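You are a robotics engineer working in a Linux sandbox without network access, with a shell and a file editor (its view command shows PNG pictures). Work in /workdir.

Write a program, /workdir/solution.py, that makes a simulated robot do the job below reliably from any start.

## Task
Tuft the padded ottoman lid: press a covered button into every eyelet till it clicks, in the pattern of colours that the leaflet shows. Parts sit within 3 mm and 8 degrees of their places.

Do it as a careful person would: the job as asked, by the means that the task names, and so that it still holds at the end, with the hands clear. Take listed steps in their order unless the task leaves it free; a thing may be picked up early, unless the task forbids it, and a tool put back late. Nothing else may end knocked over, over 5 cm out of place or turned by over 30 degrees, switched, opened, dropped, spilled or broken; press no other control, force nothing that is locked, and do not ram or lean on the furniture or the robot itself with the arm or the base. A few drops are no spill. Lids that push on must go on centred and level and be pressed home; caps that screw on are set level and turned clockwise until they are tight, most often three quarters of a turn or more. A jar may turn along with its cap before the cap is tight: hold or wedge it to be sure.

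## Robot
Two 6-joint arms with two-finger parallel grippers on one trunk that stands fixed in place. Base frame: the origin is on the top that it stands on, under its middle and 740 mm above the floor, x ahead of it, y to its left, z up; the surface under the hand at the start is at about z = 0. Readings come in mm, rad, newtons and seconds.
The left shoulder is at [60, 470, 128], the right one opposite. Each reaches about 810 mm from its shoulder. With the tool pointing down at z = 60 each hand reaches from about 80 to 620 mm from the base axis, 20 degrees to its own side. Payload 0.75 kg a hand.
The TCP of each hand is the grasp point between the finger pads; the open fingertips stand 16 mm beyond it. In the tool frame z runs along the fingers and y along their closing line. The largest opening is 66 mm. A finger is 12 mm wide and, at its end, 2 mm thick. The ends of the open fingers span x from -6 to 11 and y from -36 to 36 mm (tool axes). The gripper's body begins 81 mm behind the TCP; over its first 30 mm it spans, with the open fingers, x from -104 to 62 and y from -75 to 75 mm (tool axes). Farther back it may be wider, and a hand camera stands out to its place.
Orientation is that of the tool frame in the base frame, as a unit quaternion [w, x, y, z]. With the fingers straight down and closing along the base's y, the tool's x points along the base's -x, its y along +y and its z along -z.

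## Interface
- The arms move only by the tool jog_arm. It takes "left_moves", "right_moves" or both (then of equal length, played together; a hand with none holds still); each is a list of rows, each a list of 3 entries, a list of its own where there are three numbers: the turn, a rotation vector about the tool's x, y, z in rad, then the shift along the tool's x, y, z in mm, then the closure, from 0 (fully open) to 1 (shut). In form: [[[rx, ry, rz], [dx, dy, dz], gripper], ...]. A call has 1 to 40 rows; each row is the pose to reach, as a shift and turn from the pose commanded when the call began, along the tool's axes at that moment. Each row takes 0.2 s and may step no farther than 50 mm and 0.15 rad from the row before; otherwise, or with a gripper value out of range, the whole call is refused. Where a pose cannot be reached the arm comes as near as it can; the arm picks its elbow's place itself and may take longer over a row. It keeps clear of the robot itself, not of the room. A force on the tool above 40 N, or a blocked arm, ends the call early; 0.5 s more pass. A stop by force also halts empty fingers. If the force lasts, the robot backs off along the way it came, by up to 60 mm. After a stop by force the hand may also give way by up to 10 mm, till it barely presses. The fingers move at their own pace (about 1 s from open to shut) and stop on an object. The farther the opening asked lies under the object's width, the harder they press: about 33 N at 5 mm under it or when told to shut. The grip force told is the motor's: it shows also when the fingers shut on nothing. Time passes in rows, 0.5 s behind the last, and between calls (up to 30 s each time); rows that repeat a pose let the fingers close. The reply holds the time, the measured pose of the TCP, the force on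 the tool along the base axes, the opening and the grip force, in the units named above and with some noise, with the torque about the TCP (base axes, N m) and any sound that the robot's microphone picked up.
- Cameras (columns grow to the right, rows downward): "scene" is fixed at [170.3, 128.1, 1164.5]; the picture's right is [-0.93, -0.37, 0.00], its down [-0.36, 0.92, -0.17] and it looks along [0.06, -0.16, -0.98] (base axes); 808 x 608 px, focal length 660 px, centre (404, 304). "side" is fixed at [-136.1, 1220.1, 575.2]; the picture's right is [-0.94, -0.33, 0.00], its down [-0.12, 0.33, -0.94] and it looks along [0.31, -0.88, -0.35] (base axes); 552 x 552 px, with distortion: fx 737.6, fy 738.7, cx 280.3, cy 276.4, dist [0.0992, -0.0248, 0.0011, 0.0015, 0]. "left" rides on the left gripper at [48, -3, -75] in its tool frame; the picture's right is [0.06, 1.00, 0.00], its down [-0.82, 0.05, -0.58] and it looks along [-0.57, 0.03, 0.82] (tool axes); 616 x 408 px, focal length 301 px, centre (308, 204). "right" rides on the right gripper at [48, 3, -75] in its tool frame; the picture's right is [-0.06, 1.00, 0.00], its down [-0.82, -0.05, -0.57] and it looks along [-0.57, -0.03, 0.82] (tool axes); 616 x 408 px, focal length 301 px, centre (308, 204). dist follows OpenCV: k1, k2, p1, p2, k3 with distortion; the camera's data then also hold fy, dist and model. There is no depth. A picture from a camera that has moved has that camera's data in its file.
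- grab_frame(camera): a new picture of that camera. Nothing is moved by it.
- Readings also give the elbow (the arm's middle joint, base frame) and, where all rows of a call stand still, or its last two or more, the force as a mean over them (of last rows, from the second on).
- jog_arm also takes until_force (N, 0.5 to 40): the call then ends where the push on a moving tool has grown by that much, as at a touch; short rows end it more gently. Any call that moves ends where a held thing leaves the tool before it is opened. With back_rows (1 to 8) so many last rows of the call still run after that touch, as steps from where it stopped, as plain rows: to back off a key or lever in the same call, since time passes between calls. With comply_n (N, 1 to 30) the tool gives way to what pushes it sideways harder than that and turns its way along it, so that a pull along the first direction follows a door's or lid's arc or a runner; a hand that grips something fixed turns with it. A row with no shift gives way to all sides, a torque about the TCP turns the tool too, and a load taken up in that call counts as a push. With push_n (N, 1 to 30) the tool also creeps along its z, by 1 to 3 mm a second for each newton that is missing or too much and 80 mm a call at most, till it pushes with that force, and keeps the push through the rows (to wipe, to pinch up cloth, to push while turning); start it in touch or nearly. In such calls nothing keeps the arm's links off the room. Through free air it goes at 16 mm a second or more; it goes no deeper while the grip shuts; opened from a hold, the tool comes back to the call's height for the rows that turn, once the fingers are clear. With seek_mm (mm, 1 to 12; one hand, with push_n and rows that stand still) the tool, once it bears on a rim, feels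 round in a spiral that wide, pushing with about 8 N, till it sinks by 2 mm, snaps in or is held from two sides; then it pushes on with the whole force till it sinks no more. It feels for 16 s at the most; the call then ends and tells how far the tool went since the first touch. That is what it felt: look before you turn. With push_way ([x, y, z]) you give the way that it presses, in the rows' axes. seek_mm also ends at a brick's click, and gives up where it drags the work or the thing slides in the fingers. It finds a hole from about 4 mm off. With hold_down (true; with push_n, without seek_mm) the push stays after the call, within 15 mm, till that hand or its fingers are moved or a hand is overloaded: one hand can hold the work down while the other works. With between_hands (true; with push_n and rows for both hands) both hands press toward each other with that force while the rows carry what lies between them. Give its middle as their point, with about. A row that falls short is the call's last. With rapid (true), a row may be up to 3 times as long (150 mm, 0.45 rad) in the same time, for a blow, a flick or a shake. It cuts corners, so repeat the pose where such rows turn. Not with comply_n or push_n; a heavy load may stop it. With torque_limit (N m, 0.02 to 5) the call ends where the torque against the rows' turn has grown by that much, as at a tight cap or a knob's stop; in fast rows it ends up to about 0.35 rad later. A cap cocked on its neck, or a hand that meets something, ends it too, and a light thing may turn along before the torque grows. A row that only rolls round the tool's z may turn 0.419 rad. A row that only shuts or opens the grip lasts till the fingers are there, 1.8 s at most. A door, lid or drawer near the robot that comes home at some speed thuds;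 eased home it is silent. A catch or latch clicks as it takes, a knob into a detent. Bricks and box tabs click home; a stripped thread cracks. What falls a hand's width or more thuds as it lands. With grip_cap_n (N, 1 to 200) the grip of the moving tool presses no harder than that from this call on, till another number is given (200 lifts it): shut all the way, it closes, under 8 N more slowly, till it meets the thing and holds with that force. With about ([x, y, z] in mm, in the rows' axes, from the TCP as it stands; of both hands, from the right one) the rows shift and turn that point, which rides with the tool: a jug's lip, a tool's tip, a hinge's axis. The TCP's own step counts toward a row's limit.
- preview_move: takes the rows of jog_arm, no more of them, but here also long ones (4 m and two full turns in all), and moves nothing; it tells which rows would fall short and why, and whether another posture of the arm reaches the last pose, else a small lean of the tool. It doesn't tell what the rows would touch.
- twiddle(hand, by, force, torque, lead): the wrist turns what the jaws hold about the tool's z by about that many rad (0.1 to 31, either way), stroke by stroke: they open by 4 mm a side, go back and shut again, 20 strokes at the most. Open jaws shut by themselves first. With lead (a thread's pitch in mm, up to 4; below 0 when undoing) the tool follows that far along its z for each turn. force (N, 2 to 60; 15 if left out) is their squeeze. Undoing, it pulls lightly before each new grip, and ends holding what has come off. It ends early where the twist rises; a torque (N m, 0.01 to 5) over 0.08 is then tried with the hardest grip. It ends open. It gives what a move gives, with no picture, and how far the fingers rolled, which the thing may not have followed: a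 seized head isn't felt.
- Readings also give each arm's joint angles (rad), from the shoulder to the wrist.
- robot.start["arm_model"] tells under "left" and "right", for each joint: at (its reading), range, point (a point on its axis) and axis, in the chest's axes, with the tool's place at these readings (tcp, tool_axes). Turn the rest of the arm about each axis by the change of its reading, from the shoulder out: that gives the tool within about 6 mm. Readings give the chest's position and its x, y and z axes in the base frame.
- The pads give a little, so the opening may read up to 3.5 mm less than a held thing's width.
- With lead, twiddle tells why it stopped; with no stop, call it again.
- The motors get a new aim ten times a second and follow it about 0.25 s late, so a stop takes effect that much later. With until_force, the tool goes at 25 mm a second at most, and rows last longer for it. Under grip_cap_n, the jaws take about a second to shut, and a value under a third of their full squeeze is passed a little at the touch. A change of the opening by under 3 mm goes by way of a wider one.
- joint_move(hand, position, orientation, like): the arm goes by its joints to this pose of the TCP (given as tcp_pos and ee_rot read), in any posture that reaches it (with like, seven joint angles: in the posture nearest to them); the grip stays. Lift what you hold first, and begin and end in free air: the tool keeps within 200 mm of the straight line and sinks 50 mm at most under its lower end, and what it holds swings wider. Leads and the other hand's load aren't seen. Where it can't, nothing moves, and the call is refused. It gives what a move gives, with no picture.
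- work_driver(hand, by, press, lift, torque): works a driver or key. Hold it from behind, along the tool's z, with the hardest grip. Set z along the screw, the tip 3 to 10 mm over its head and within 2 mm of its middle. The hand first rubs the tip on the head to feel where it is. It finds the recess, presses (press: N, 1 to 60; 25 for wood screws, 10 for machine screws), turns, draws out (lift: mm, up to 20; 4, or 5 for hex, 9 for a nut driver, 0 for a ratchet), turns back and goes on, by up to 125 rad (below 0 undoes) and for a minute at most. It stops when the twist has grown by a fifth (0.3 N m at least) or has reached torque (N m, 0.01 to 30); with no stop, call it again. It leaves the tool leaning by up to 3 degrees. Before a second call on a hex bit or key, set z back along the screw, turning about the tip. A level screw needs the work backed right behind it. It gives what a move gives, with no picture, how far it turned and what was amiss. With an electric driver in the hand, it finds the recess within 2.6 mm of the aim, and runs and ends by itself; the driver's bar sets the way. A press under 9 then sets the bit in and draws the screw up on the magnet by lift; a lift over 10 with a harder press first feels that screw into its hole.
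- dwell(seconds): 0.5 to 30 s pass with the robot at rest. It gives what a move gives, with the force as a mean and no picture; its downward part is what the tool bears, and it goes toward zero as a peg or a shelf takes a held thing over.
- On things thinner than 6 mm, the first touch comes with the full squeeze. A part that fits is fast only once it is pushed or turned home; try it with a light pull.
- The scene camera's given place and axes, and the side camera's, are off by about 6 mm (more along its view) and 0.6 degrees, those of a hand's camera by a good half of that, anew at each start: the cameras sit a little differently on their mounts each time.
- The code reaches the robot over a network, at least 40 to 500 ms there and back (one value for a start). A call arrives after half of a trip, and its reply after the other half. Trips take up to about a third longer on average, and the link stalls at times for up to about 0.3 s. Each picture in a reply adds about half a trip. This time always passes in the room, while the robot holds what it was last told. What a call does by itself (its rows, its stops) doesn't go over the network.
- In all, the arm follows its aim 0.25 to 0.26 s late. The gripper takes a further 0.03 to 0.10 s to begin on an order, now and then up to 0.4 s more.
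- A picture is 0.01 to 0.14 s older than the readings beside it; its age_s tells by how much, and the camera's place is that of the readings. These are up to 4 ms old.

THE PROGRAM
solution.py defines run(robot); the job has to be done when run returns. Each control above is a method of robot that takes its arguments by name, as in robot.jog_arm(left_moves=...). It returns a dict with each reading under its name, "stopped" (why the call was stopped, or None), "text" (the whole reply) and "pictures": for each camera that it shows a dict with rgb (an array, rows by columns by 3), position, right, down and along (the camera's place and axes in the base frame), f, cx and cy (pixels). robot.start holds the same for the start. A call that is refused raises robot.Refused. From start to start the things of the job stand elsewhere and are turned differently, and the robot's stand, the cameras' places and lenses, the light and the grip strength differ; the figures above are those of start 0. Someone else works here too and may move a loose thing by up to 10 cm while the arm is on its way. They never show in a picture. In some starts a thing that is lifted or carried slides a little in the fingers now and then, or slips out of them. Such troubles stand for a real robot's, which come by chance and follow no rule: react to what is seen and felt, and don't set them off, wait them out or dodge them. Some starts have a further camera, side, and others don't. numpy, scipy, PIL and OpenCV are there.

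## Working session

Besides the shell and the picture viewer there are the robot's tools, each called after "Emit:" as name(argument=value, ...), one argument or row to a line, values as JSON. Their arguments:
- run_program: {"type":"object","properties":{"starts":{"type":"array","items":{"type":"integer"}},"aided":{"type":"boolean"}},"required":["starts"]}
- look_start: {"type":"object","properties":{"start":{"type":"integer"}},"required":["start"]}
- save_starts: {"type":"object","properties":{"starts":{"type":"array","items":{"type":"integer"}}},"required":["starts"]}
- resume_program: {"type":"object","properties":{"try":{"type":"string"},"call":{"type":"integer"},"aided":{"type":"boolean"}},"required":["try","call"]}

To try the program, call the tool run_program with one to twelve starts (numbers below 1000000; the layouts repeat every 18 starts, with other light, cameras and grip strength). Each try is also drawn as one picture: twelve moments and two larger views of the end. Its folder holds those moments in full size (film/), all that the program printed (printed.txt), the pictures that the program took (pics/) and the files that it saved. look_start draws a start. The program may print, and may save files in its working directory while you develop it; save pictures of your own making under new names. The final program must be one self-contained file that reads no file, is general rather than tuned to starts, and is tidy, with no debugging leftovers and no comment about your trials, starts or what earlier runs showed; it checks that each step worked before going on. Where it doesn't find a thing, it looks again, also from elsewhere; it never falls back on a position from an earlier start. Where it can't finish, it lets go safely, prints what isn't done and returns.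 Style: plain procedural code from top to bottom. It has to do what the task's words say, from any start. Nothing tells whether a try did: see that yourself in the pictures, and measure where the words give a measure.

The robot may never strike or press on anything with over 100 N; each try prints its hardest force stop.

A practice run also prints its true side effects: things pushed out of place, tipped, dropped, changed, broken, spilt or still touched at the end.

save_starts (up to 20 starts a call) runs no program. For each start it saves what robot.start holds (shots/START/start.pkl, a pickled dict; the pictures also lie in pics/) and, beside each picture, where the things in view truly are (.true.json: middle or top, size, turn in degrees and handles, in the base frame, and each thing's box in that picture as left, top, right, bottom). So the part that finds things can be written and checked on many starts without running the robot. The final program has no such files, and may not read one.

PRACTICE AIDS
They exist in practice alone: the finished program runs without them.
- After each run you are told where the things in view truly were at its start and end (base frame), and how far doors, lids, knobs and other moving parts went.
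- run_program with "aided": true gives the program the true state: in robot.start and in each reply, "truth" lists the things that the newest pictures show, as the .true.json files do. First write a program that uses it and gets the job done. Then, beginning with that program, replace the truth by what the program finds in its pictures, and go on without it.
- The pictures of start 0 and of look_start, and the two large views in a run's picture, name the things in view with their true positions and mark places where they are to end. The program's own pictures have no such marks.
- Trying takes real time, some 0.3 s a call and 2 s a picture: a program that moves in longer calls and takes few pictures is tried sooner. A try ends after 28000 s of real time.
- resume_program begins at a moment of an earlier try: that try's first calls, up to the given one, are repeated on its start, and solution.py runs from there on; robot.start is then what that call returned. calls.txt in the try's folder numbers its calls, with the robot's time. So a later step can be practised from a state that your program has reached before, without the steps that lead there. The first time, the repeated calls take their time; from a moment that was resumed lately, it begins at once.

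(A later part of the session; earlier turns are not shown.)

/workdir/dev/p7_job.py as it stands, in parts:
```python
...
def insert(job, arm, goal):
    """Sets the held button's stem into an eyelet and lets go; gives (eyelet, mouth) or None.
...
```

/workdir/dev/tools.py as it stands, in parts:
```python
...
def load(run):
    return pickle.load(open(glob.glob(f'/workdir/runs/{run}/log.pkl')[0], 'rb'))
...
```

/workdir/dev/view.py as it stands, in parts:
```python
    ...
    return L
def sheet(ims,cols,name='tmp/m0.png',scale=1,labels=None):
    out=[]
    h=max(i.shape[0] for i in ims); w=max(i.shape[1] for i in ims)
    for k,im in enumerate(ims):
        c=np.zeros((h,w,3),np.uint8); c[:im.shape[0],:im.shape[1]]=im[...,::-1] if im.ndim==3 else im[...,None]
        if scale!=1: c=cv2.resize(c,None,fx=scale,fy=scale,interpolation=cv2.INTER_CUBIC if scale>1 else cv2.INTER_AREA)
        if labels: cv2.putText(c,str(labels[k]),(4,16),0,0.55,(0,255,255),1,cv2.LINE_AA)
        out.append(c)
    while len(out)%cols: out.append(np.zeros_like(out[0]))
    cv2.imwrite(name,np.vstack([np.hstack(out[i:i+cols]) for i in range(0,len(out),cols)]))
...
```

```bash
cd /workdir && cat dev/p5_button.py dev/harness.py dev/tools.py
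```

```text
# ---------------------------------------------------------------- a button in a hand's picture

# Profiles of head and stem: (distance along the axis, radius).
HEAD = np.array([(UNDERSIDE, 12.0), (4.4, 13.15), (-3.8, 12.95), (-6.0, 9.9), (-8.0, 3.0)])
STEM = np.array([(UNDERSIDE, STEM_RADIUS), (STEM_TIP - 1.3, STEM_RADIUS), (STEM_TIP, 1.8)])
WAYS = np.stack([f(np.arange(0, 360, 6) * DEG) for f in (np.cos, np.sin)], -1)
# The tilts at which a button comes to rest: on its stem, on stem and rim, on its rim, on its dome.
ON_STEM, PROPPED, ON_RIM, ON_DOME = 0.0, 59 * DEG, 97 * DEG, 165 * DEG


def surface(centre, axis, profile):
    circle = WAYS[::2] @ frame(axis).T[:2]
    return (centre + profile[:, :1, None] * axis + profile[:, 1:, None] * circle).reshape(-1, 3)


def resting_height(axis):
    """How high a button's centre is when it rests on the table; the top of its dome gives."""
    return -surface(np.zeros(3), axis, np.vstack([HEAD[:-1], STEM]))[:, 2].min()


def all_round(tilt):
    """Evenly spread directions that all have this tilt."""
    return tilted(tilt, np.linspace(0, 2 * np.pi, 1 + int(26 * np.sin(tilt)), endpoint=False))


def lying_poses(eye, centre):
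    """Poses that a loose button may have which a camera at `eye` shows at `centre`.

    Those that need a prop have a handicap. On the table, the tilt tells the height.
    """
    tilts = [(tilt, 0) for tilt in (ON_STEM, PROPPED, ON_RIM, ON_DOME, np.pi)]
    poses = []
    for tilt, handicap in tilts + [(tilt * DEG, 0.1) for tilt in (44, 77, 116, 134, 150)]:
        lower = (centre[2] - resting_height(tilted(tilt, 0.0))) * (centre[2] < MAP_Z + 3)
        poses += [(centre - lower * (eye - centre) / (eye - centre)[2], axis, handicap)
                  for axis in all_round(tilt)]
    return poses


def beyond(pixels, shape):
    """How far pixels lie outside the convex hull of the pixels `shape`."""
    return (pixels @ WAYS.T - (shape @ WAYS.T).max(0)).max(-1)


def rim_of(shape, spacing):
    """Evenly spaced points on a convex hull, and their outward normals."""
    hull = cv2.convexHull(shape.astype(np.float32))[:, 0].astype(float)
    sides = np.roll(hull, -1, 0) - hull
    ends = np.cumsum(length(sides))
    along = np.arange(0, ends[-1], spacing)
    k = np.searchsorted(ends, along)
    points = hull[k] + sides[k] - unit(sides[k]) * (ends[k] - along)[:, None]
    return points, unit(sides[k]) @ [[0, -1], [1, 0]]


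def faces(view, centre, axis):
    """Whether the camera sees the side of the head that bears the stem."""
    return axis @ (view.place - centre) > UNDERSIDE


def areas(view, centre, axis, spacing):
    """Evenly spaced pixels well inside what is visible of the head and of the stem."""
    head, stem = (project(view, surface(centre, axis, profile)) for profile in (HEAD, STEM))
    pixels = project(view, centre) + spacing * np.stack(grid(*[np.arange(-16, 17)] * 2), -1)
    off_head, off_stem = beyond(pixels, head) / spacing, beyond(pixels, stem) / spacing
    if faces(view, centre, axis):
        return pixels[(off_head < -1) & (off_stem > 0.5)], pixels[off_stem < 0]
    return pixels[off_head < -0.5], pixels[(off_stem < 0) & (off_head > 0)]


def outlines(view, centre, axis, spacing):
    """The visible outline, as (points, normals), of the head and of the stem."""
    head, stem = (project(view, surface(centre, axis, profile)) for profile in (HEAD, STEM))
    (head_rim, head_normals), (stem_rim, stem_normals) = rim_of(head, spacing), rim_of(stem, spacing)
    if faces(view, centre, axis):
        free, shown = beyond(head_rim, stem) > 1, np.full(len(stem_rim), True)
    else:
        free, shown = np.full(len(head_rim), True), beyond(stem_rim, head) > 1
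    return (head_rim[free], head_normals[free]), (stem_rim[shown], stem_normals[shown])


def cropped(view, point, radius):
    """The part of a view round a point; the picture's border is repeated where it ends."""
    corner = np.round(project(view, point)) - radius
    rgb = cv2.warpAffine(view.rgb, np.c_[np.eye(2), -corner], (2 * radius, 2 * radius),
                         borderMode=cv2.BORDER_REPLICATE)
    return SimpleNamespace(**{**vars(view), "rgb": rgb, "middle": view.middle - corner})


def cues(view, colour):
    """How much each pixel looks like a head of that colour, and like brass.

    A white head takes on the colours round it, so only its edges tell.
    """
    logs = np.log(blur(view.rgb, 0.6) + 4) - view.tint
    head = colour_marks(logs)[colour] * (colour != "white")
    return np.clip(head, 0, 1), np.clip((-tints(logs)[1] - 0.3) / 0.3, 0, 1)


def rough_poses(view, looks, poses, reach, scale):
    """The best few unlike matches among the poses (centre, axis, handicap), shifted by up to `reach`."""
    soft = blur(view.rgb, 0.5 * scale)
    dy, dx = np.gradient(soft, axis=(0, 1)) / (soft.mean(-1, keepdims=True) + 25) * scale
    edges = np.stack([dx * dx, 2 * dx * dy, dy * dy], -1).sum(-2)
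    edges /= edges[..., :1] + edges[..., 2:] + 0.01
    head_look, brass_look = blur(looks[0], 0.5 * scale), blur(looks[1], 0.4 * scale)
    shifts = np.round(np.stack(grid(*[np.arange(-reach, reach + 0.1)] * 2), -1) * scale).astype(int)

    def at(picture, points):
        cells = (np.round(points).astype(int) @ [1, len(soft)])[:, None] + shifts @ [1, len(soft)]
        return np.take(picture.reshape(len(soft) ** 2, *picture.shape[2:]), cells, 0, mode="clip")

    def on_edge(points, normals):
        x, y = normals.T
        return np.einsum("psk,pk->s", at(edges, points), np.c_[x * x, x * y, y * y])

    def step(look, points, normals):
        return (at(look, points - 1.3 * scale * normals) - at(look, points + 1.5 * scale * normals)).sum(0)

    scores = []
    for centre, axis, handicap in poses:
        head, stem = outlines(view, centre, axis, 2.5 * scale)
        in_head, in_stem = areas(view, centre, axis, 1.6 * scale)
        scores.append((on_edge(*head) + step(head_look, *head)) / len(head[0]) - handicap
                      + (step(brass_look, *stem) + 0.3 * on_edge(*stem) - 0.4 * len(stem[0])) / 18
                      + at(0.5 * head_look - 20 * brass_look, in_head).mean(0)
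                      + at(brass_look - 0.5 * head_look - 0.2, in_stem).sum(0) / 30)
    scores -= 0.15 * (length(shifts) / (reach * scale)) ** 2
    axes, best = np.array([axis for _, axis, _ in poses]), []
    for _ in range(4):
        k, j = np.unravel_index(scores.argmax(), scores.shape)
        centre, axis, _ = poses[k]
        ray = rays(view, project(view, centre) + shifts[j])
        best.append((view.place + ray * length(centre - view.place), axis))
        scores[np.outer(angle(axes, axis) < 22 * DEG, length(shifts - shifts[j]) < 3.5 * scale)] = -np.inf
    return best


def edge_points(view, look, points, normals, reach):
    """Along each normal that has one within reach, the edge at which the look ends."""
    offsets = np.arange(-reach - 2, reach + 2.1, 0.5)
    lines = points[:, None] + normals[:, None] * offsets[:, None]
    colours, offsets = colours_at(view.rgb, lines), offsets[2:-2]
    change = length(colours[:, 4:] - colours[:, :-4])
    fading = sample(look, lines[:, :-4]) - sample(look, lines[:, 4:])
    strength = np.tanh(change / (colours[:, 2:-2].mean(-1) + 25) / 0.5) + fading
    peak = np.argmax(strength * np.exp(-0.4 * (offsets / reach) ** 2), 1)
    near = change * (np.abs(np.arange(len(offsets)) - peak[:, None]) <= 3)
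    weights = np.maximum(near - 0.6 * near.max(1, keepdims=True), 0) + 1e-9
    found = points + normals * (weights @ offsets / weights.sum(1))[:, None]
    return found[strength[np.arange(len(peak)), peak] > 0.2]


def refined(view, looks, centre, axis, doubt, scale):
    """The pose fitted to the picture's edges, and the share of the head's outline that lies on one."""
    sight = frame(unit(centre - view.place))

    def pose(x):
        return centre + sight @ (x[:3] * [3, 3, doubt]), unit(axis + frame(axis)[:, :2] @ x[3:] * 3 * DEG)

    def misses(x, edges):
        return [beyond(points, project(view, surface(*pose(x), profile))) / scale
                for points, profile in zip(edges, (HEAD, STEM))]

    def softened(x, edges):
        miss = np.concatenate(misses(x, edges)) / 0.3
        return np.r_[np.sign(miss) * np.sqrt(np.log1p(miss ** 2)), x]

    x = np.zeros(5)
    for within in (1.8, 1.2, 0.8):
        parts = outlines(view, *pose(x), 1.2 * scale)
        edges = [edge_points(view, look, *part, within * scale) for look, part in zip(looks, parts)]
        x = least_squares(softened, x, args=(edges,), max_nfev=10).x
    return pose(x), np.sum(np.abs(misses(x, edges)[0]) < 0.35) / len(parts[0][0])


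def fit_button(view, colour, poses, reach, doubt):
    """The button of this colour within `reach` mm of one of the poses, or None.

    `doubt` tells by how many mm its distance from the camera may be off.
    """
    middle = np.mean([centre for centre, _, _ in poses], 0)
    scale = view.f / max((middle - view.place) @ view.axes[:, 2], 50)
    view = cropped(view, middle, int((reach + 36) * scale))
    looks = cues(view, colour)
    pose, share = None, -1.0
    for centre, axis in rough_poses(view, looks, poses, reach, scale):
        other, other_share = refined(view, looks, centre, axis, doubt, scale)
        if other_share > share + 0.1:
            pose, share = other, other_share
        if share > 0.63:
            break
    head = outlines(view, *pose, 1.2 * scale)[0][0]
    logs = np.log(np.median(colours_at(view.rgb, (head + head.mean(0)) / 2), 0) + 4) - view.tint
    debug(view=view, edges=[], share=share, logs=logs, pose=pose, rough=pose, colour=colour, poses=poses, reach=reach, doubt=doubt)
    if share < 0.55 or colour_of(logs) != colour:
        return None
    brass = sample(looks[1], areas(view, *pose, scale)[1])
    return SimpleNamespace(centre=pose[0], axis=pose[1], stemless=len(brass) > 25 and brass.mean() < 0.15)


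# ================================================================ dev harness
import pickle, time, traceback, sys, copy
np.set_printoptions(precision=1, suppress=True, linewidth=170)
LOG = []; SPY = []; TEXT = []
def pack(rgb): return cv2.imencode('.png', np.asarray(rgb).astype(np.uint8)[..., ::-1])[1].tobytes()
def plain(x):
    if isinstance(x, SimpleNamespace): return SimpleNamespace(**{k: (v.astype(np.uint8) if k == 'rgb' else plain(v)) for k, v in vars(x).items() if k != 'robot'})
    if isinstance(x, (list, tuple)): return [plain(v) for v in x]
    return copy.deepcopy(x)
def note(tag, **kw):
    LOG.append(('note', dict(tag=tag, n=SPY[0].n, t=SPY[0].t, **{k: plain(v) for k, v in kw.items()})))
def debug(**kw):
    f = sys._getframe(1); note(f.f_code.co_name, caller=f.f_back.f_code.co_name, **kw)
def say(*a): TEXT.append('%4d %4.0f ' % (SPY[0].n, SPY[0].t) + ' '.join(str(x) for x in a))
class Spy:
    def __init__(self, robot):
        self.r = robot; self.start = robot.start; self.Refused = robot.Refused; self.truth = {}; self.t = 0; self.n = 0; SPY.append(self)
        self.keep('start', {}, robot.start)
    def keep(self, name, kw, r):
        d = {k: v for k, v in r.items() if k != 'pictures'}
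        d['kw'] = kw; d['n'] = self.n
        d['pictures'] = {c: {**{k: v for k, v in p.items() if k != 'rgb'}, 'png': pack(p['rgb'])} for c, p in (r.get('pictures') or {}).items()}
        self.t = r.get('time_s', self.t)
        LOG.append((name, d))
        if name in ('jog_arm', 'joint_move'):
            odd = [l for l in r['text'].split('\n') if not l.startswith(('left_', 'right_', 'time_s', 'chest', 'left joints', 'right joints', 'heard: snap', 'stops so far'))]
            odd = [l.replace('the force on the tool changed by as much as was asked; the commanded pose now lies on the row', 'touch')[:110] for l in odd]
            if odd: say('   !!', sys._getframe(4).f_code.co_name, sys._getframe(5).f_code.co_name, ' | '.join(odd)[:150])
    def __getattr__(self, name):
        def f(**kw):
            r = getattr(self.r, name)(**kw); self.n += 1; self.keep(name, kw, r); return r
        return f
_move = move
def move(job, arm, stops, *a, **kw):
    q0 = arm.q; c0 = inverse(arm, *arm.aim); trim = arm.trim
    r = _move(job, arm, stops, *a, **kw)
    note('move', arm=arm.name, q0=q0, c0=c0, stops=np.array(stops), cmd=inverse(arm, *arm.aim), q=arm.q, stopped=not r, kw=kw, trim=trim, caller=sys._getframe(1).f_code.co_name)
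    return r
_hand_picture = hand_picture
def hand_picture(job, arm):
    v = _hand_picture(job, arm)
    note('view', arm=arm.name, index=len(LOG) - 1, errors=arm.errors, lid=np.array(job.lid), caller=sys._getframe(1).f_code.co_name, held=arm.held, **{k: x for k, x in vars(v).items() if k != 'rgb'})
    return v
def traced(name, show):
    f = globals()[name]
    def g(*a, **k):
        t = time.process_time(); r = f(*a, **k)
        s = show(r, *a)
        if s is not None: say(name, s)
        return r
    globals()[name] = g
def tilt_of(b): return '%s %s t%.0f y%.0f' % (b.colour, b.centre, angle(b.axis, -UP) / DEG, np.arctan2(b.axis[1], b.axis[0]) / DEG)
def slant_of(h): return h and '%s s%.0f y%.2f' % (h.centre, np.arctan2(h.axis[0], h.axis[2]) / DEG, h.axis[1])
traced('inspect', lambda r, job, arm, b: '%s %s %s' % (r, arm.name, tilt_of(b)))
traced('pick', lambda r, job, b, g: '%s %s %s %s gap %.0f cost %.1f direct %s -> %.1f' % (r, g.arm.name, slant_of(g.hold), {24: 'rim', 6: 'stem', 12: 'edge'}[g.grip.width], g.grip.gap, g.cost, g.direct, g.arm.gap))
traced('measure_hold', lambda r, arm, v: '%s %s' % (r, slant_of(arm.held)))
traced('hover', lambda r, job, arm, goal: r and '%d %s' % (r[0], r[1] - placed(EYELETS[r[0]], job.lid)) or 'None')
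traced('descend', lambda r, job, arm, q, *a: '%.1f %s' % (r, (true_pose(arm, arm.q)[0] - true_pose(arm, q)[0])[:2]))
traced('press', lambda r, *a: str(r))
traced('search', lambda r, *a: str(r and r.centre))
traced('line_up', lambda r, job, arm, start, *a: '%s %s' % (r is not None, forward(arm, arm.q)[0] - forward(arm, start)[0]))
traced('find_mouth', lambda r, *a: None if r is not None else 'None')
traced('travel', lambda r, *a: None if r else 'False')
traced('plan_lay_down', lambda r, *a: str(r is not None))
traced('read_pattern', lambda r, *a: str(r and ''.join(c[0] for c in r)))
traced('calibrate', lambda r, job: '%s %s' % (r, job.lid * [1, 1, 1 / DEG]))
_survey = survey
def survey(job):
    r = _survey(job); note('survey', job=job, ok=r is not None); return r
_work_on = work_on
def work_on(job, button):
    say('---- work_on', button.colour, button.centre, 'score %.2f' % button.score, 'loose', len(job.loose), 'seated', job.seated.sum())
    return _work_on(job, button)
_run = run
def run(robot):
    spy = Spy(robot); t = time.time()
    try: _run(spy)
    except Exception: traceback.print_exc()
    pickle.dump(LOG, open('log.pkl', 'wb'))
    open('trace.txt', 'w').write('\n'.join(TEXT) + '\n')
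    print('t %.0f real %.0f turns %d fails' % (spy.t, time.time() - t, sum('work_on' in l[:25] for l in TEXT)), [l[:40] for l in TEXT if 'False' in l[:32] or 'None' in l[:32]][:12])
import pickle, glob, json, sys, time, cv2, numpy as np
from types import SimpleNamespace
sys.path.insert(0, '/workdir/dev')
from view import sheet
np.set_printoptions(precision=2, suppress=True, linewidth=170)
def load(run):
    return pickle.load(open(glob.glob(f'/workdir/runs/{run}/log.pkl')[0], 'rb'))
def rgb_of(p): return cv2.imdecode(np.frombuffer(p['png'], np.uint8), 1)[..., ::-1].astype(np.float32)
def as_view(p):
    l, _, r = np.linalg.svd(np.array([p[k] for k in ("right", "down", "along")]).T)
    return SimpleNamespace(rgb=rgb_of(p) if 'png' in p else np.asarray(p['rgb'], np.float32), f=p['f'], middle=np.array([p['cx'], p['cy']]), place=np.array(p['position'], float), axes=l @ r)
def scenes(L): return [as_view(d['pictures']['scene']) for n, d in L if n == 'grab_frame' and 'scene' in d['pictures']]
def views(L):
    out = []
    for i, (n, d) in enumerate(L):
        if n == 'note' and d['tag'] == 'view':
            v = SimpleNamespace(**d); v.rgb = rgb_of(L[d['index']][1]['pictures'][d['arm']]); v.at = i; v.call = L[d['index']][1]['n']; out.append(v)
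    return out
def truth0(k):
    T = {}
    for f in glob.glob(f'/workdir/shots/{k % 18}/pics/*.true.json'):
        for t in json.load(open(f))['things']: T[(t['name'], tuple(t['centre']))] = t
    return list(T.values())
def u8(x): return np.clip(x, 0, 255).astype(np.uint8)
def src(*parts): return ''.join(open(f'/workdir/dev/{p}.py').read() for p in parts)
def notes(L, tag=None, caller=None):
    return [SimpleNamespace(at=i, **d) for i, (n, d) in enumerate(L) if n == 'note' and (tag is None or d['tag'] == tag) and (caller is None or d.get('caller') == caller)]
PARTS = ('p1_base', 'p2_scene', 'p3_calib', 'p4_leaflet', 'p5_button', 'p6_plan', 'p7_job')
DBG = {}
def debug(**k): DBG.update(k)
def zoom(v, p, half=60, z=3, gamma=1.0):
    M = np.array([[z, 0, z * (half - p[0])], [0, z, z * (half - p[1])]], float)
    im = cv2.warpAffine(v.rgb.astype(np.float32), M, (int(2 * half * z), int(2 * half * z)), flags=cv2.INTER_CUBIC)
    im = u8(255 * (np.maximum(im, 0) / 255) ** gamma).copy()
    def dots(P, col, r=1):
        for q in np.reshape(P, (-1, 2)): cv2.circle(im, tuple(np.round(M @ np.r_[q, 1]).astype(int).tolist()), r, col, -1)
    return im, dots
```

```bash
cd /workdir && cat dev/view.py && cat > tmp/s1.py <<'EOF'
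import sys; sys.path.insert(0,'dev')
from tools import *
ims=[]
for k in sys.argv[1:]:
    im=cv2.imread(f'shots/{k}/pics/000_scene.png')
    im=cv2.resize(im,(404,304),interpolation=cv2.INTER_AREA)
    cv2.putText(im,str(k),(5,20),0,0.7,(0,0,255),2)
    ims.append(im)
while len(ims)%4: ims.append(ims[0]*0)
cv2.imwrite('tmp/m0.png',np.vstack([np.hstack(ims[i:i+4]) for i in range(0,len(ims),4)]))
EOF
python3 tmp/s1.py 2020 $(seq 3000 3018)
```

```text
import pickle, cv2, numpy as np, sys
def loadlog(run):
    L=pickle.load(open(f'runs/{run}/log.pkl','rb'))
    for n,d in L:
        for k,p in d.get('pictures',{}).items():
            p['rgb']=cv2.imdecode(np.frombuffer(p['png'],np.uint8),1)[...,::-1].copy()
    return L
def sheet(ims,cols,name='tmp/m0.png',scale=1,labels=None):
    out=[]
    h=max(i.shape[0] for i in ims); w=max(i.shape[1] for i in ims)
    for k,im in enumerate(ims):
        c=np.zeros((h,w,3),np.uint8); c[:im.shape[0],:im.shape[1]]=im[...,::-1] if im.ndim==3 else im[...,None]
        if scale!=1: c=cv2.resize(c,None,fx=scale,fy=scale,interpolation=cv2.INTER_CUBIC if scale>1 else cv2.INTER_AREA)
        if labels: cv2.putText(c,str(labels[k]),(4,16),0,0.55,(0,255,255),1,cv2.LINE_AA)
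        out.append(c)
    while len(out)%cols: out.append(np.zeros_like(out[0]))
    cv2.imwrite(name,np.vstack([np.hstack(out[i:i+cols]) for i in range(0,len(out),cols)]))
def snaps(L): return [(n.split(':')[1],list(d['pictures'].values())[0],d) for n,d in L if n.startswith('grab')]
if __name__=='__main__':
    L=loadlog(sys.argv[1]); s=snaps(L)
    if len(sys.argv)>2: s=[x for x in s if x[0] in sys.argv[2].split(',')]
    sheet([x[1]['rgb'] for x in s],3 if len(s)>4 else 2,labels=[x[0] for x in s])
```

View /workdir/tmp/m0.png

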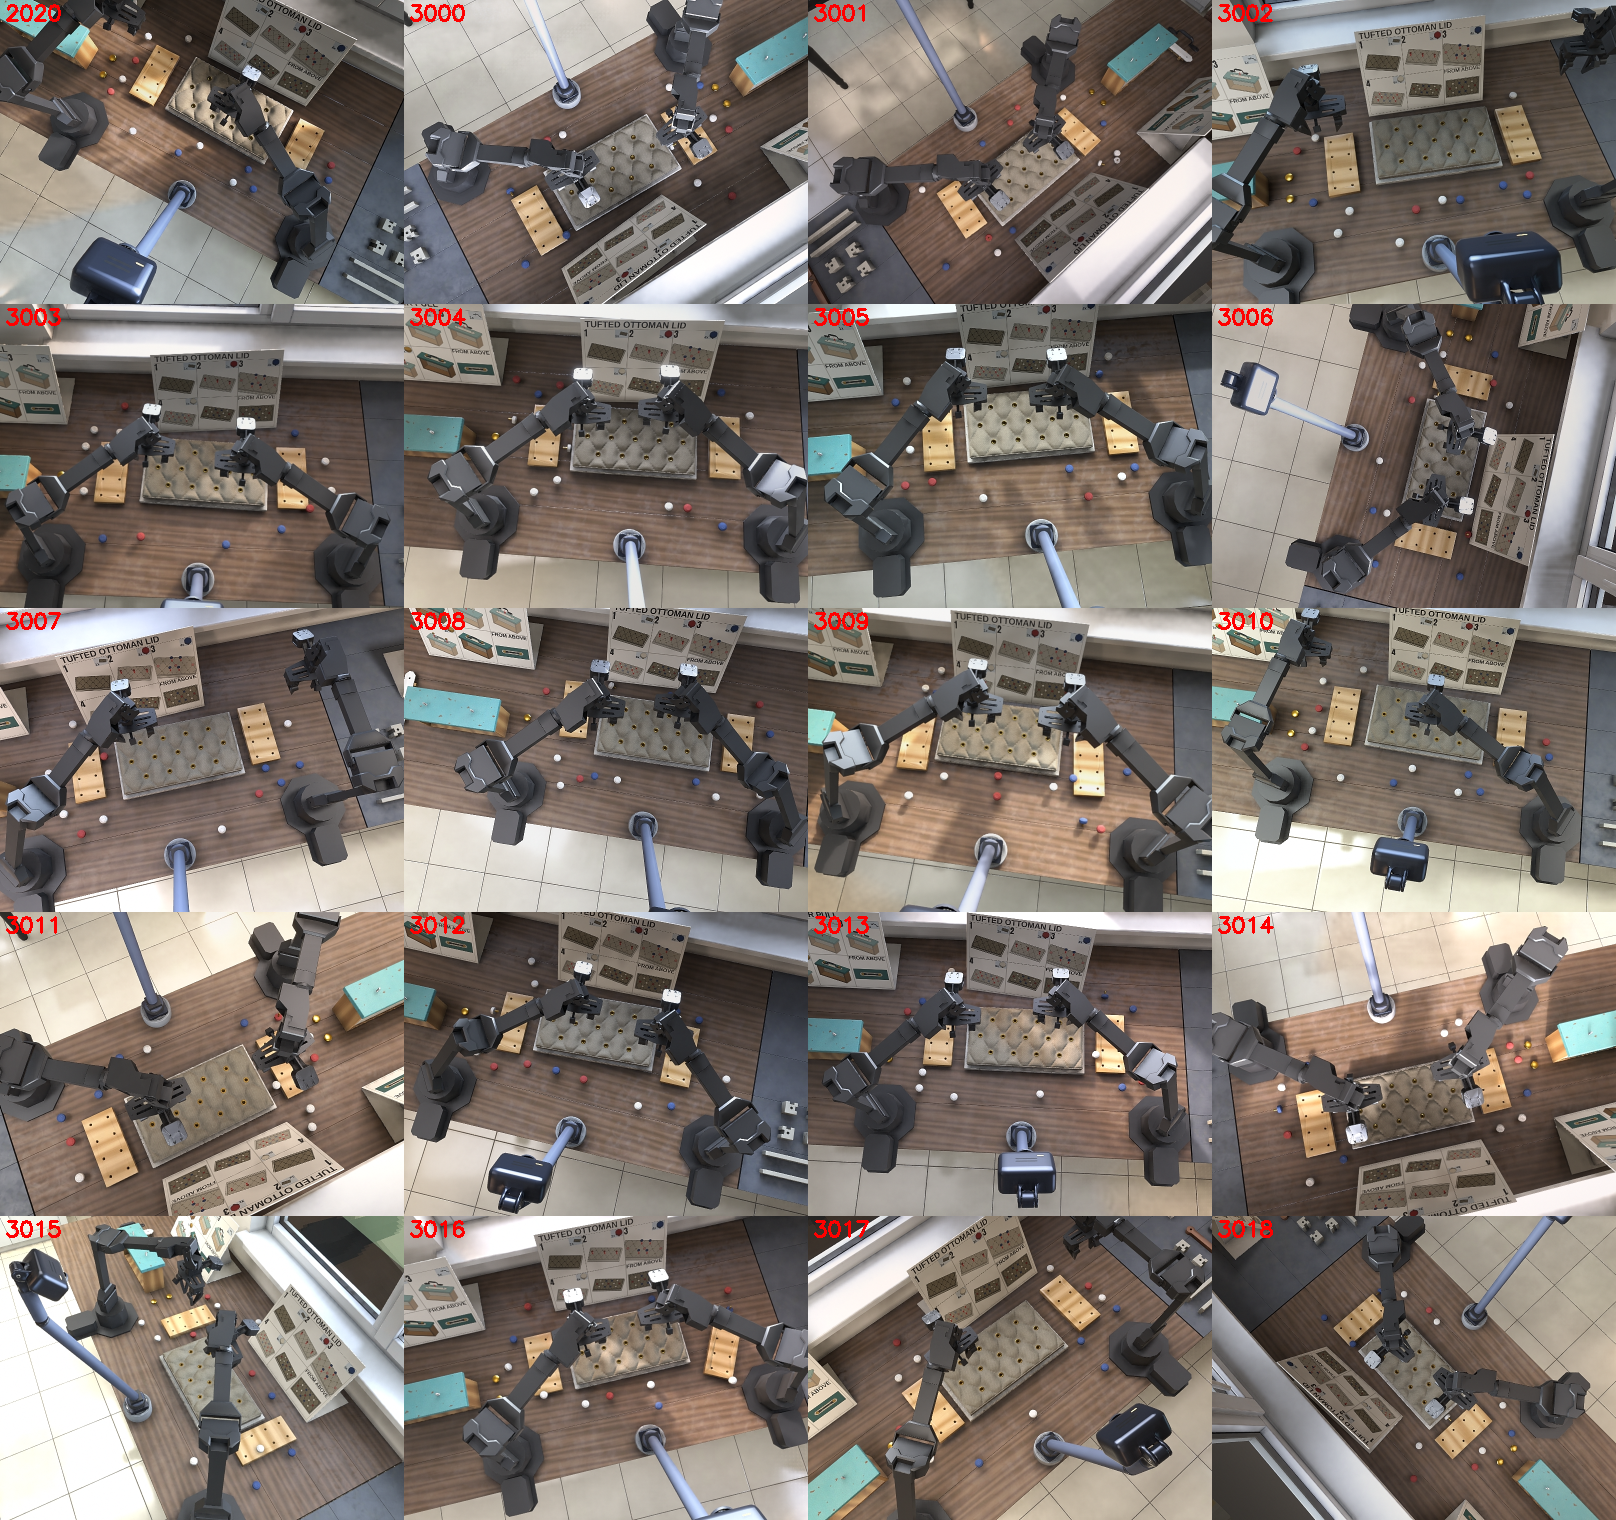

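```bash
cd /workdir && ls shots | tr '\n' ' '; cat tmp/t28.py; python3 -c "
import json
d=json.load(open('shots/2020/pics/000_scene.true.json'))
print(d.keys())
for t in d['things']: print(t)
" | cut -c1-220; ls runs | tr '\n' ' '
```

```text
0 1 10 11 12 13 14 15 16 17 198 199 2 200 201 202 2020 203 204 205 206 207 208 209 210 211 212 213 214 215 221 239 3 3000 3001 3002 3003 3004 3005 3006 3007 3008 3009 3010 3011 3012 3013 3014 3015 3016 3017 3018 4 5 6 7 8 9 # re-survey all logged scene pictures of runs: tall boxes, missing/false buttons
import sys; sys.path.insert(0,'/workdir/dev')
from tools import *
exec(src(*PARTS))
for run in sys.argv[1:]:
    L=load(run); S=scenes(L); N=notes(L,'survey'); G=[d for n,d in L if n=='grab_frame' and 'scene' in d['pictures']]
    out=set(); bad=[]
    for v,s,g in list(zip(S,N,G))[1::2]:
        job=s.job; take_picture=lambda job,name: v
        if not survey(job): bad.append((s.n,'FAIL')); continue
        for p,z in job.clutter:
            if z[2]>50 and abs(p[1])-z[1]/2<600: out.add('[x%d..%d y%d..%d]'%tuple(np.round(np.array([p[0]-z[0]/2,p[0]+z[0]/2,p[1]-z[1]/2,p[1]+z[1]/2])/20)*20))
            elif z[2]<50 and abs(p[1])<520 and p[0]>30: out.add('(%d,%d)'%tuple(np.round(np.array(p[:2])/20)*20))
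        T=[t for t in g.get('truth',[]) if t['name']=='covered button' and t['centre'][2]<35]
        miss=[t['centre'] for t in T if not any(length(b.centre[:2]-t['centre'][:2])<22 for b in job.loose)]
        if miss: bad.append((s.n,miss))
    print(run,' '.join(sorted(out)),'missing',bad[:3])
dict_keys(['time_s', 'things'])
{'name': 'padded ottoman lid', 'centre': [359.0, -6.0, 25.0], 'size': [424.0, 234.0, 50.0], 'yaw': -92.0, 'tilt': 0, 'foot_top_z': [0.0, 50.0], 'box': [330, 114, 587, 329]}
{'name': 'covered button', 'centre': [209.0, 417.0, 15.0], 'size': [26.0, 26.0, 30.0], 'yaw': 140.0, 'tilt': 0, 'foot_top_z': [0.0, 30.0], 'box': [214, 176, 229, 191]}
{'name': 'covered button', 'centre': [123.0, -142.0, 15.0], 'size': [26.0, 26.0, 30.0], 'yaw': 4.0, 'tilt': 0, 'foot_top_z': [0.0, 30.0], 'box': [459, 358, 473, 372]}
{'name': 'covered button', 'centre': [359.0, 395.0, 15.0], 'size': [26.0, 26.0, 30.0], 'yaw': 123.0, 'tilt': 0, 'foot_top_z': [0.0, 30.0], 'box': [264, 114, 278, 129]}
{'name': 'covered button', 'centre': [465.0, 400.0, 15.0], 'size': [26.0, 26.0, 30.0], 'yaw': -123.0, 'tilt': 0, 'foot_top_z': [0.0, 30.0], 'box': [289, 66, 303, 81]}
{'name': 'covered button', 'centre': [347.0, -431.0, 15.0], 'size': [26.0, 26.0, 30.0], 'yaw': 124.0, 'tilt': 0, 'foot_top_z': [0.0, 30.0], 'box': [654, 324, 670, 338]}
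{'name': 'covered button', 'centre': [272.0, 402.0, 15.0], 'size': [26.0, 26.0, 30.0], 'yaw': 27.0, 'tilt': 0, 'foot_top_z': [0.0, 30.0], 'box': [238, 151, 253, 166]}
{'name': 'covered button', 'centre': [117.0, 270.0, 15.0], 'size': [26.0, 26.0, 30.0], 'yaw': -145.0, 'tilt': 0, 'foot_top_z': [0.0, 30.0], 'box': [258, 255, 273, 270]}
{'name': 'covered button', 'centre': [191.0, -170.0, 15.0], 'size': [26.0, 26.0, 30.0], 'yaw': 135.0, 'tilt': 0, 'foot_top_z': [0.0, 30.0], 'box': [489, 332, 504, 347]}
{'name': 'covered button', 'centre': [136.0, -218.0, 15.0], 'size': [26.0, 26.0, 30.0], 'yaw': -126.0, 'tilt': 0, 'foot_top_z': [0.0, 30.0], 'box': [499, 371, 514, 386]}
{'name': 'covered button', 'centre': [125.0, 85.0, 15.0], 'size': [26.0, 26.0, 30.0], 'yaw': 22.0, 'tilt': 0, 'foot_top_z': [0.0, 30.0], 'box': [349, 298, 363, 313]}
{'name': 'covered button', 'centre': [292.0, -445.0, 15.0], 'size': [26.0, 26.0, 30.0], 'yaw': -49.0, 'tilt': 0, 'foot_top_z': [0.0, 30.0], 'box': [648, 354, 664, 368]}
{'name': 'covered button', 'centre': [185.0, 27.0, 15.0], 'size': [26.0, 26.0, 30.0], 'yaw': -170.0, 'tilt': 0, 'foot_top_z': [0.0, 30.0], 'box': [392, 284, 407, 299]}
{'name': 'covered button', 'centre': [530.0, 259.0, 15.0], 'size': [26.0, 26.0, 30.0], 'yaw': 98.0, 'tilt': 0, 'foot_top_z': [0.0, 30.0], 'box': [370, 70, 384, 85]}
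{'name': 'button block', 'centre': [345.0, 305.0, 11.0], 'size': [100.0, 215.0, 22.0], 'yaw': -90.0, 'tilt': 0, 'foot_top_z': [0.0, 22.0], 'box': [258, 90, 360, 213]}
{'name': 'thumb nut', 'centre': [330.0, 480.0, 8.0], 'size': [26.0, 26.0, 16.0], 'yaw': 90.0, 'tilt': 0, 'foot_top_z': [0.0, 16.0], 'box': [219, 109, 233, 124]}
002_start0 003_start0 004_start1 005_start0 006_start0 007_start0 007_start1 007_start2 007_start3 007_start4 007_start5 007_start6 007_start7 007_start8 008_start10 008_start11 008_start12 008_start13 008_start14 008_start15 008_start16 008_start17 008_start9 009_start0 010_start3 011_start1 011_start13 012_start1 013_start0 013_start1 013_start10 013_start12 013_start13 013_start16 013_start2 013_start5 015_start10 016_start1 017_start11 017_start14 017_start15 017_start16 017_start17 017_start3 017_start4 017_start5 017_start6 017_start7 017_start8 017_start9 018_start1008 018_start1009 018_start1010 018_start1018 018_start1020 018_start1021 018_start1029 018_start1030 018_start1031 018_start1033 018_start1035 018_start1040 019_start1044 019_start1047 019_start1048 019_start1050 019_start1055 019_start1059 020_start2016 020_start2017 020_start2018 020_start2019 020_start2020 020_start2021 020_start2022 020_start2023 020_start2024 020_start2025 020_start2026 020_start2027 021_start2016 021_start2020 021_start2022 
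```

Emit:
save_starts(
  starts=[3019,3020,3021,3022,3023,3024,3025,3026,3027,3028,3029,3030,3031,3032,3033,3034,3035,3036,3037,3038],
)

```text
shots/3019: start.pkl, pics/000_scene.true.json, pics/000_right.true.json, pics/000_left.true.json, pics/000_side.true.json
shots/3020: start.pkl, pics/000_scene.true.json, pics/000_right.true.json, pics/000_left.true.json, pics/000_side.true.json
shots/3021: start.pkl, pics/000_scene.true.json, pics/000_right.true.json, pics/000_left.true.json, pics/000_side.true.json
shots/3022: start.pkl, pics/000_scene.true.json, pics/000_right.true.json, pics/000_left.true.json, pics/000_side.true.json
shots/3023: start.pkl, pics/000_scene.true.json, pics/000_right.true.json, pics/000_left.true.json, pics/000_side.true.json
shots/3024: start.pkl, pics/000_scene.true.json, pics/000_right.true.json, pics/000_left.true.json, pics/000_side.true.json
shots/3025: start.pkl, pics/000_scene.true.json, pics/000_right.true.json, pics/000_left.true.json, pics/000_side.true.json
shots/3026: start.pkl, pics/000_scene.true.json, pics/000_right.true.json, pics/000_left.true.json, pics/000_side.true.json
shots/3027: start.pkl, pics/000_scene.true.json, pics/000_right.true.json, pics/000_left.true.json, pics/000_side.true.json
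shots/3028: start.pkl, pics/000_scene.true.json, pics/000_right.true.json, pics/000_left.true.json, pics/000_side.true.json
shots/3029: start.pkl, pics/000_scene.true.json, pics/000_right.true.json, pics/000_left.true.json, pics/000_side.true.json
shots/3030: start.pkl, pics/000_scene.true.json, pics/000_right.true.json, pics/000_left.true.json, pics/000_side.true.json
shots/3031: start.pkl, pics/000_scene.true.json, pics/000_right.true.json, pics/000_left.true.json, pics/000_side.true.json
shots/3032: start.pkl, pics/000_scene.true.json, pics/000_right.true.json, pics/000_left.true.json, pics/000_side.true.json
shots/3033: start.pkl, pics/000_scene.true.json, pics/000_right.true.json, pics/000_left.true.json, pics/000_side.true.json
shots/3034: start.pkl, pics/000_scene.true.json, pics/000_right.true.json, pics/000_left.true.json, pics/000_side.true.json
start 3035: the simulator could not run this start; take another
shots/3036: start.pkl, pics/000_scene.true.json, pics/000_right.true.json, pics/000_left.true.json, pics/000_side.true.json
shots/3037: start.pkl, pics/000_scene.true.json, pics/000_right.true.json, pics/000_left.true.json, pics/000_side.true.json
shots/3038: start.pkl, pics/000_scene.true.json, pics/000_right.true.json, pics/000_left.true.json, pics/000_side.true.json
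```

Emit:
save_starts(
  starts=[3039,3040,3041,3042,3043,3044,3045,3046,3047,3048,3049,3050,3051,3052,3053,3054,3055,3056,3057,3058],
)

```text
shots/3039: start.pkl, pics/000_scene.true.json, pics/000_right.true.json, pics/000_left.true.json, pics/000_side.true.json
shots/3040: start.pkl, pics/000_scene.true.json, pics/000_right.true.json, pics/000_left.true.json, pics/000_side.true.json
shots/3041: start.pkl, pics/000_scene.true.json, pics/000_right.true.json, pics/000_left.true.json, pics/000_side.true.json
shots/3042: start.pkl, pics/000_scene.true.json, pics/000_right.true.json, pics/000_left.true.json, pics/000_side.true.json
shots/3043: start.pkl, pics/000_scene.true.json, pics/000_right.true.json, pics/000_left.true.json, pics/000_side.true.json
shots/3044: start.pkl, pics/000_scene.true.json, pics/000_right.true.json, pics/000_left.true.json, pics/000_side.true.json
shots/3045: start.pkl, pics/000_scene.true.json, pics/000_right.true.json, pics/000_left.true.json, pics/000_side.true.json
shots/3046: start.pkl, pics/000_scene.true.json, pics/000_right.true.json, pics/000_left.true.json, pics/000_side.true.json
shots/3047: start.pkl, pics/000_scene.true.json, pics/000_right.true.json, pics/000_left.true.json, pics/000_side.true.json
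shots/3048: start.pkl, pics/000_scene.true.json, pics/000_right.true.json, pics/000_left.true.json, pics/000_side.true.json
shots/3049: start.pkl, pics/000_scene.true.json, pics/000_right.true.json, pics/000_left.true.json, pics/000_side.true.json
shots/3050: start.pkl, pics/000_scene.true.json, pics/000_right.true.json, pics/000_left.true.json, pics/000_side.true.json
shots/3051: start.pkl, pics/000_scene.true.json, pics/000_right.true.json, pics/000_left.true.json, pics/000_side.true.json
shots/3052: start.pkl, pics/000_scene.true.json, pics/000_right.true.json, pics/000_left.true.json, pics/000_side.true.json
shots/3053: start.pkl, pics/000_scene.true.json, pics/000_right.true.json, pics/000_left.true.json, pics/000_side.true.json
shots/3054: start.pkl, pics/000_scene.true.json, pics/000_right.true.json, pics/000_left.true.json, pics/000_side.true.json
shots/3055: start.pkl, pics/000_scene.true.json, pics/000_right.true.json, pics/000_left.true.json, pics/000_side.true.json
shots/3056: start.pkl, pics/000_scene.true.json, pics/000_right.true.json, pics/000_left.true.json, pics/000_side.true.json
shots/3057: start.pkl, pics/000_scene.true.json, pics/000_right.true.json, pics/000_left.true.json, pics/000_side.true.json
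shots/3058: start.pkl, pics/000_scene.true.json, pics/000_right.true.json, pics/000_left.true.json, pics/000_side.true.json
```

Emit:
save_starts(
  starts=[3059,3060,3061,3062,3063,3064,3065,3066,3067,3068,3069,3070,3071,3072,3073,3074,3075,3076,3077,3078],
)

```text
shots/3059: start.pkl, pics/000_scene.true.json, pics/000_right.true.json, pics/000_left.true.json, pics/000_side.true.json
shots/3060: start.pkl, pics/000_scene.true.json, pics/000_right.true.json, pics/000_left.true.json, pics/000_side.true.json
shots/3061: start.pkl, pics/000_scene.true.json, pics/000_right.true.json, pics/000_left.true.json, pics/000_side.true.json
shots/3062: start.pkl, pics/000_scene.true.json, pics/000_right.true.json, pics/000_left.true.json, pics/000_side.true.json
shots/3063: start.pkl, pics/000_scene.true.json, pics/000_right.true.json, pics/000_left.true.json, pics/000_side.true.json
shots/3064: start.pkl, pics/000_scene.true.json, pics/000_right.true.json, pics/000_left.true.json, pics/000_side.true.json
shots/3065: start.pkl, pics/000_scene.true.json, pics/000_right.true.json, pics/000_left.true.json, pics/000_side.true.json
shots/3066: start.pkl, pics/000_scene.true.json, pics/000_right.true.json, pics/000_left.true.json, pics/000_side.true.json
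shots/3067: start.pkl, pics/000_scene.true.json, pics/000_right.true.json, pics/000_left.true.json, pics/000_side.true.json
shots/3068: start.pkl, pics/000_scene.true.json, pics/000_right.true.json, pics/000_left.true.json, pics/000_side.true.json
shots/3069: start.pkl, pics/000_scene.true.json, pics/000_right.true.json, pics/000_left.true.json, pics/000_side.true.json
shots/3070: start.pkl, pics/000_scene.true.json, pics/000_right.true.json, pics/000_left.true.json, pics/000_side.true.json
shots/3071: start.pkl, pics/000_scene.true.json, pics/000_right.true.json, pics/000_left.true.json, pics/000_side.true.json
shots/3072: start.pkl, pics/000_scene.true.json, pics/000_right.true.json, pics/000_left.true.json, pics/000_side.true.json
shots/3073: start.pkl, pics/000_scene.true.json, pics/000_right.true.json, pics/000_left.true.json, pics/000_side.true.json
shots/3074: start.pkl, pics/000_scene.true.json, pics/000_right.true.json, pics/000_left.true.json, pics/000_side.true.json
shots/3075: start.pkl, pics/000_scene.true.json, pics/000_right.true.json, pics/000_left.true.json, pics/000_side.true.json
shots/3076: start.pkl, pics/000_scene.true.json, pics/000_right.true.json, pics/000_left.true.json, pics/000_side.true.json
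shots/3077: start.pkl, pics/000_scene.true.json, pics/000_right.true.json, pics/000_left.true.json, pics/000_side.true.json
shots/3078: start.pkl, pics/000_scene.true.json, pics/000_right.true.json, pics/000_left.true.json, pics/000_side.true.json
```

```bash
cd /workdir && cat > tmp/s1.py <<'EOF'
import sys,os; sys.path.insert(0,'dev')
from tools import *
ims=[]
for k in sys.argv[1:]:
    if not os.path.exists(f'shots/{k}/pics/000_scene.png'): continue
    im=cv2.imread(f'shots/{k}/pics/000_scene.png')
    im=cv2.resize(im,(230,173),interpolation=cv2.INTER_AREA)
    cv2.putText(im,str(k),(3,14),0,0.5,(0,0,255),2)
    ims.append(im)
while len(ims)%8: ims.append(ims[0]*0)
cv2.imwrite('tmp/m0.png',np.vstack([np.hstack(ims[i:i+8]) for i in range(0,len(ims),8)]))
EOF
python3 tmp/s1.py $(seq 3019 3078)
```

```text
(no output)
```

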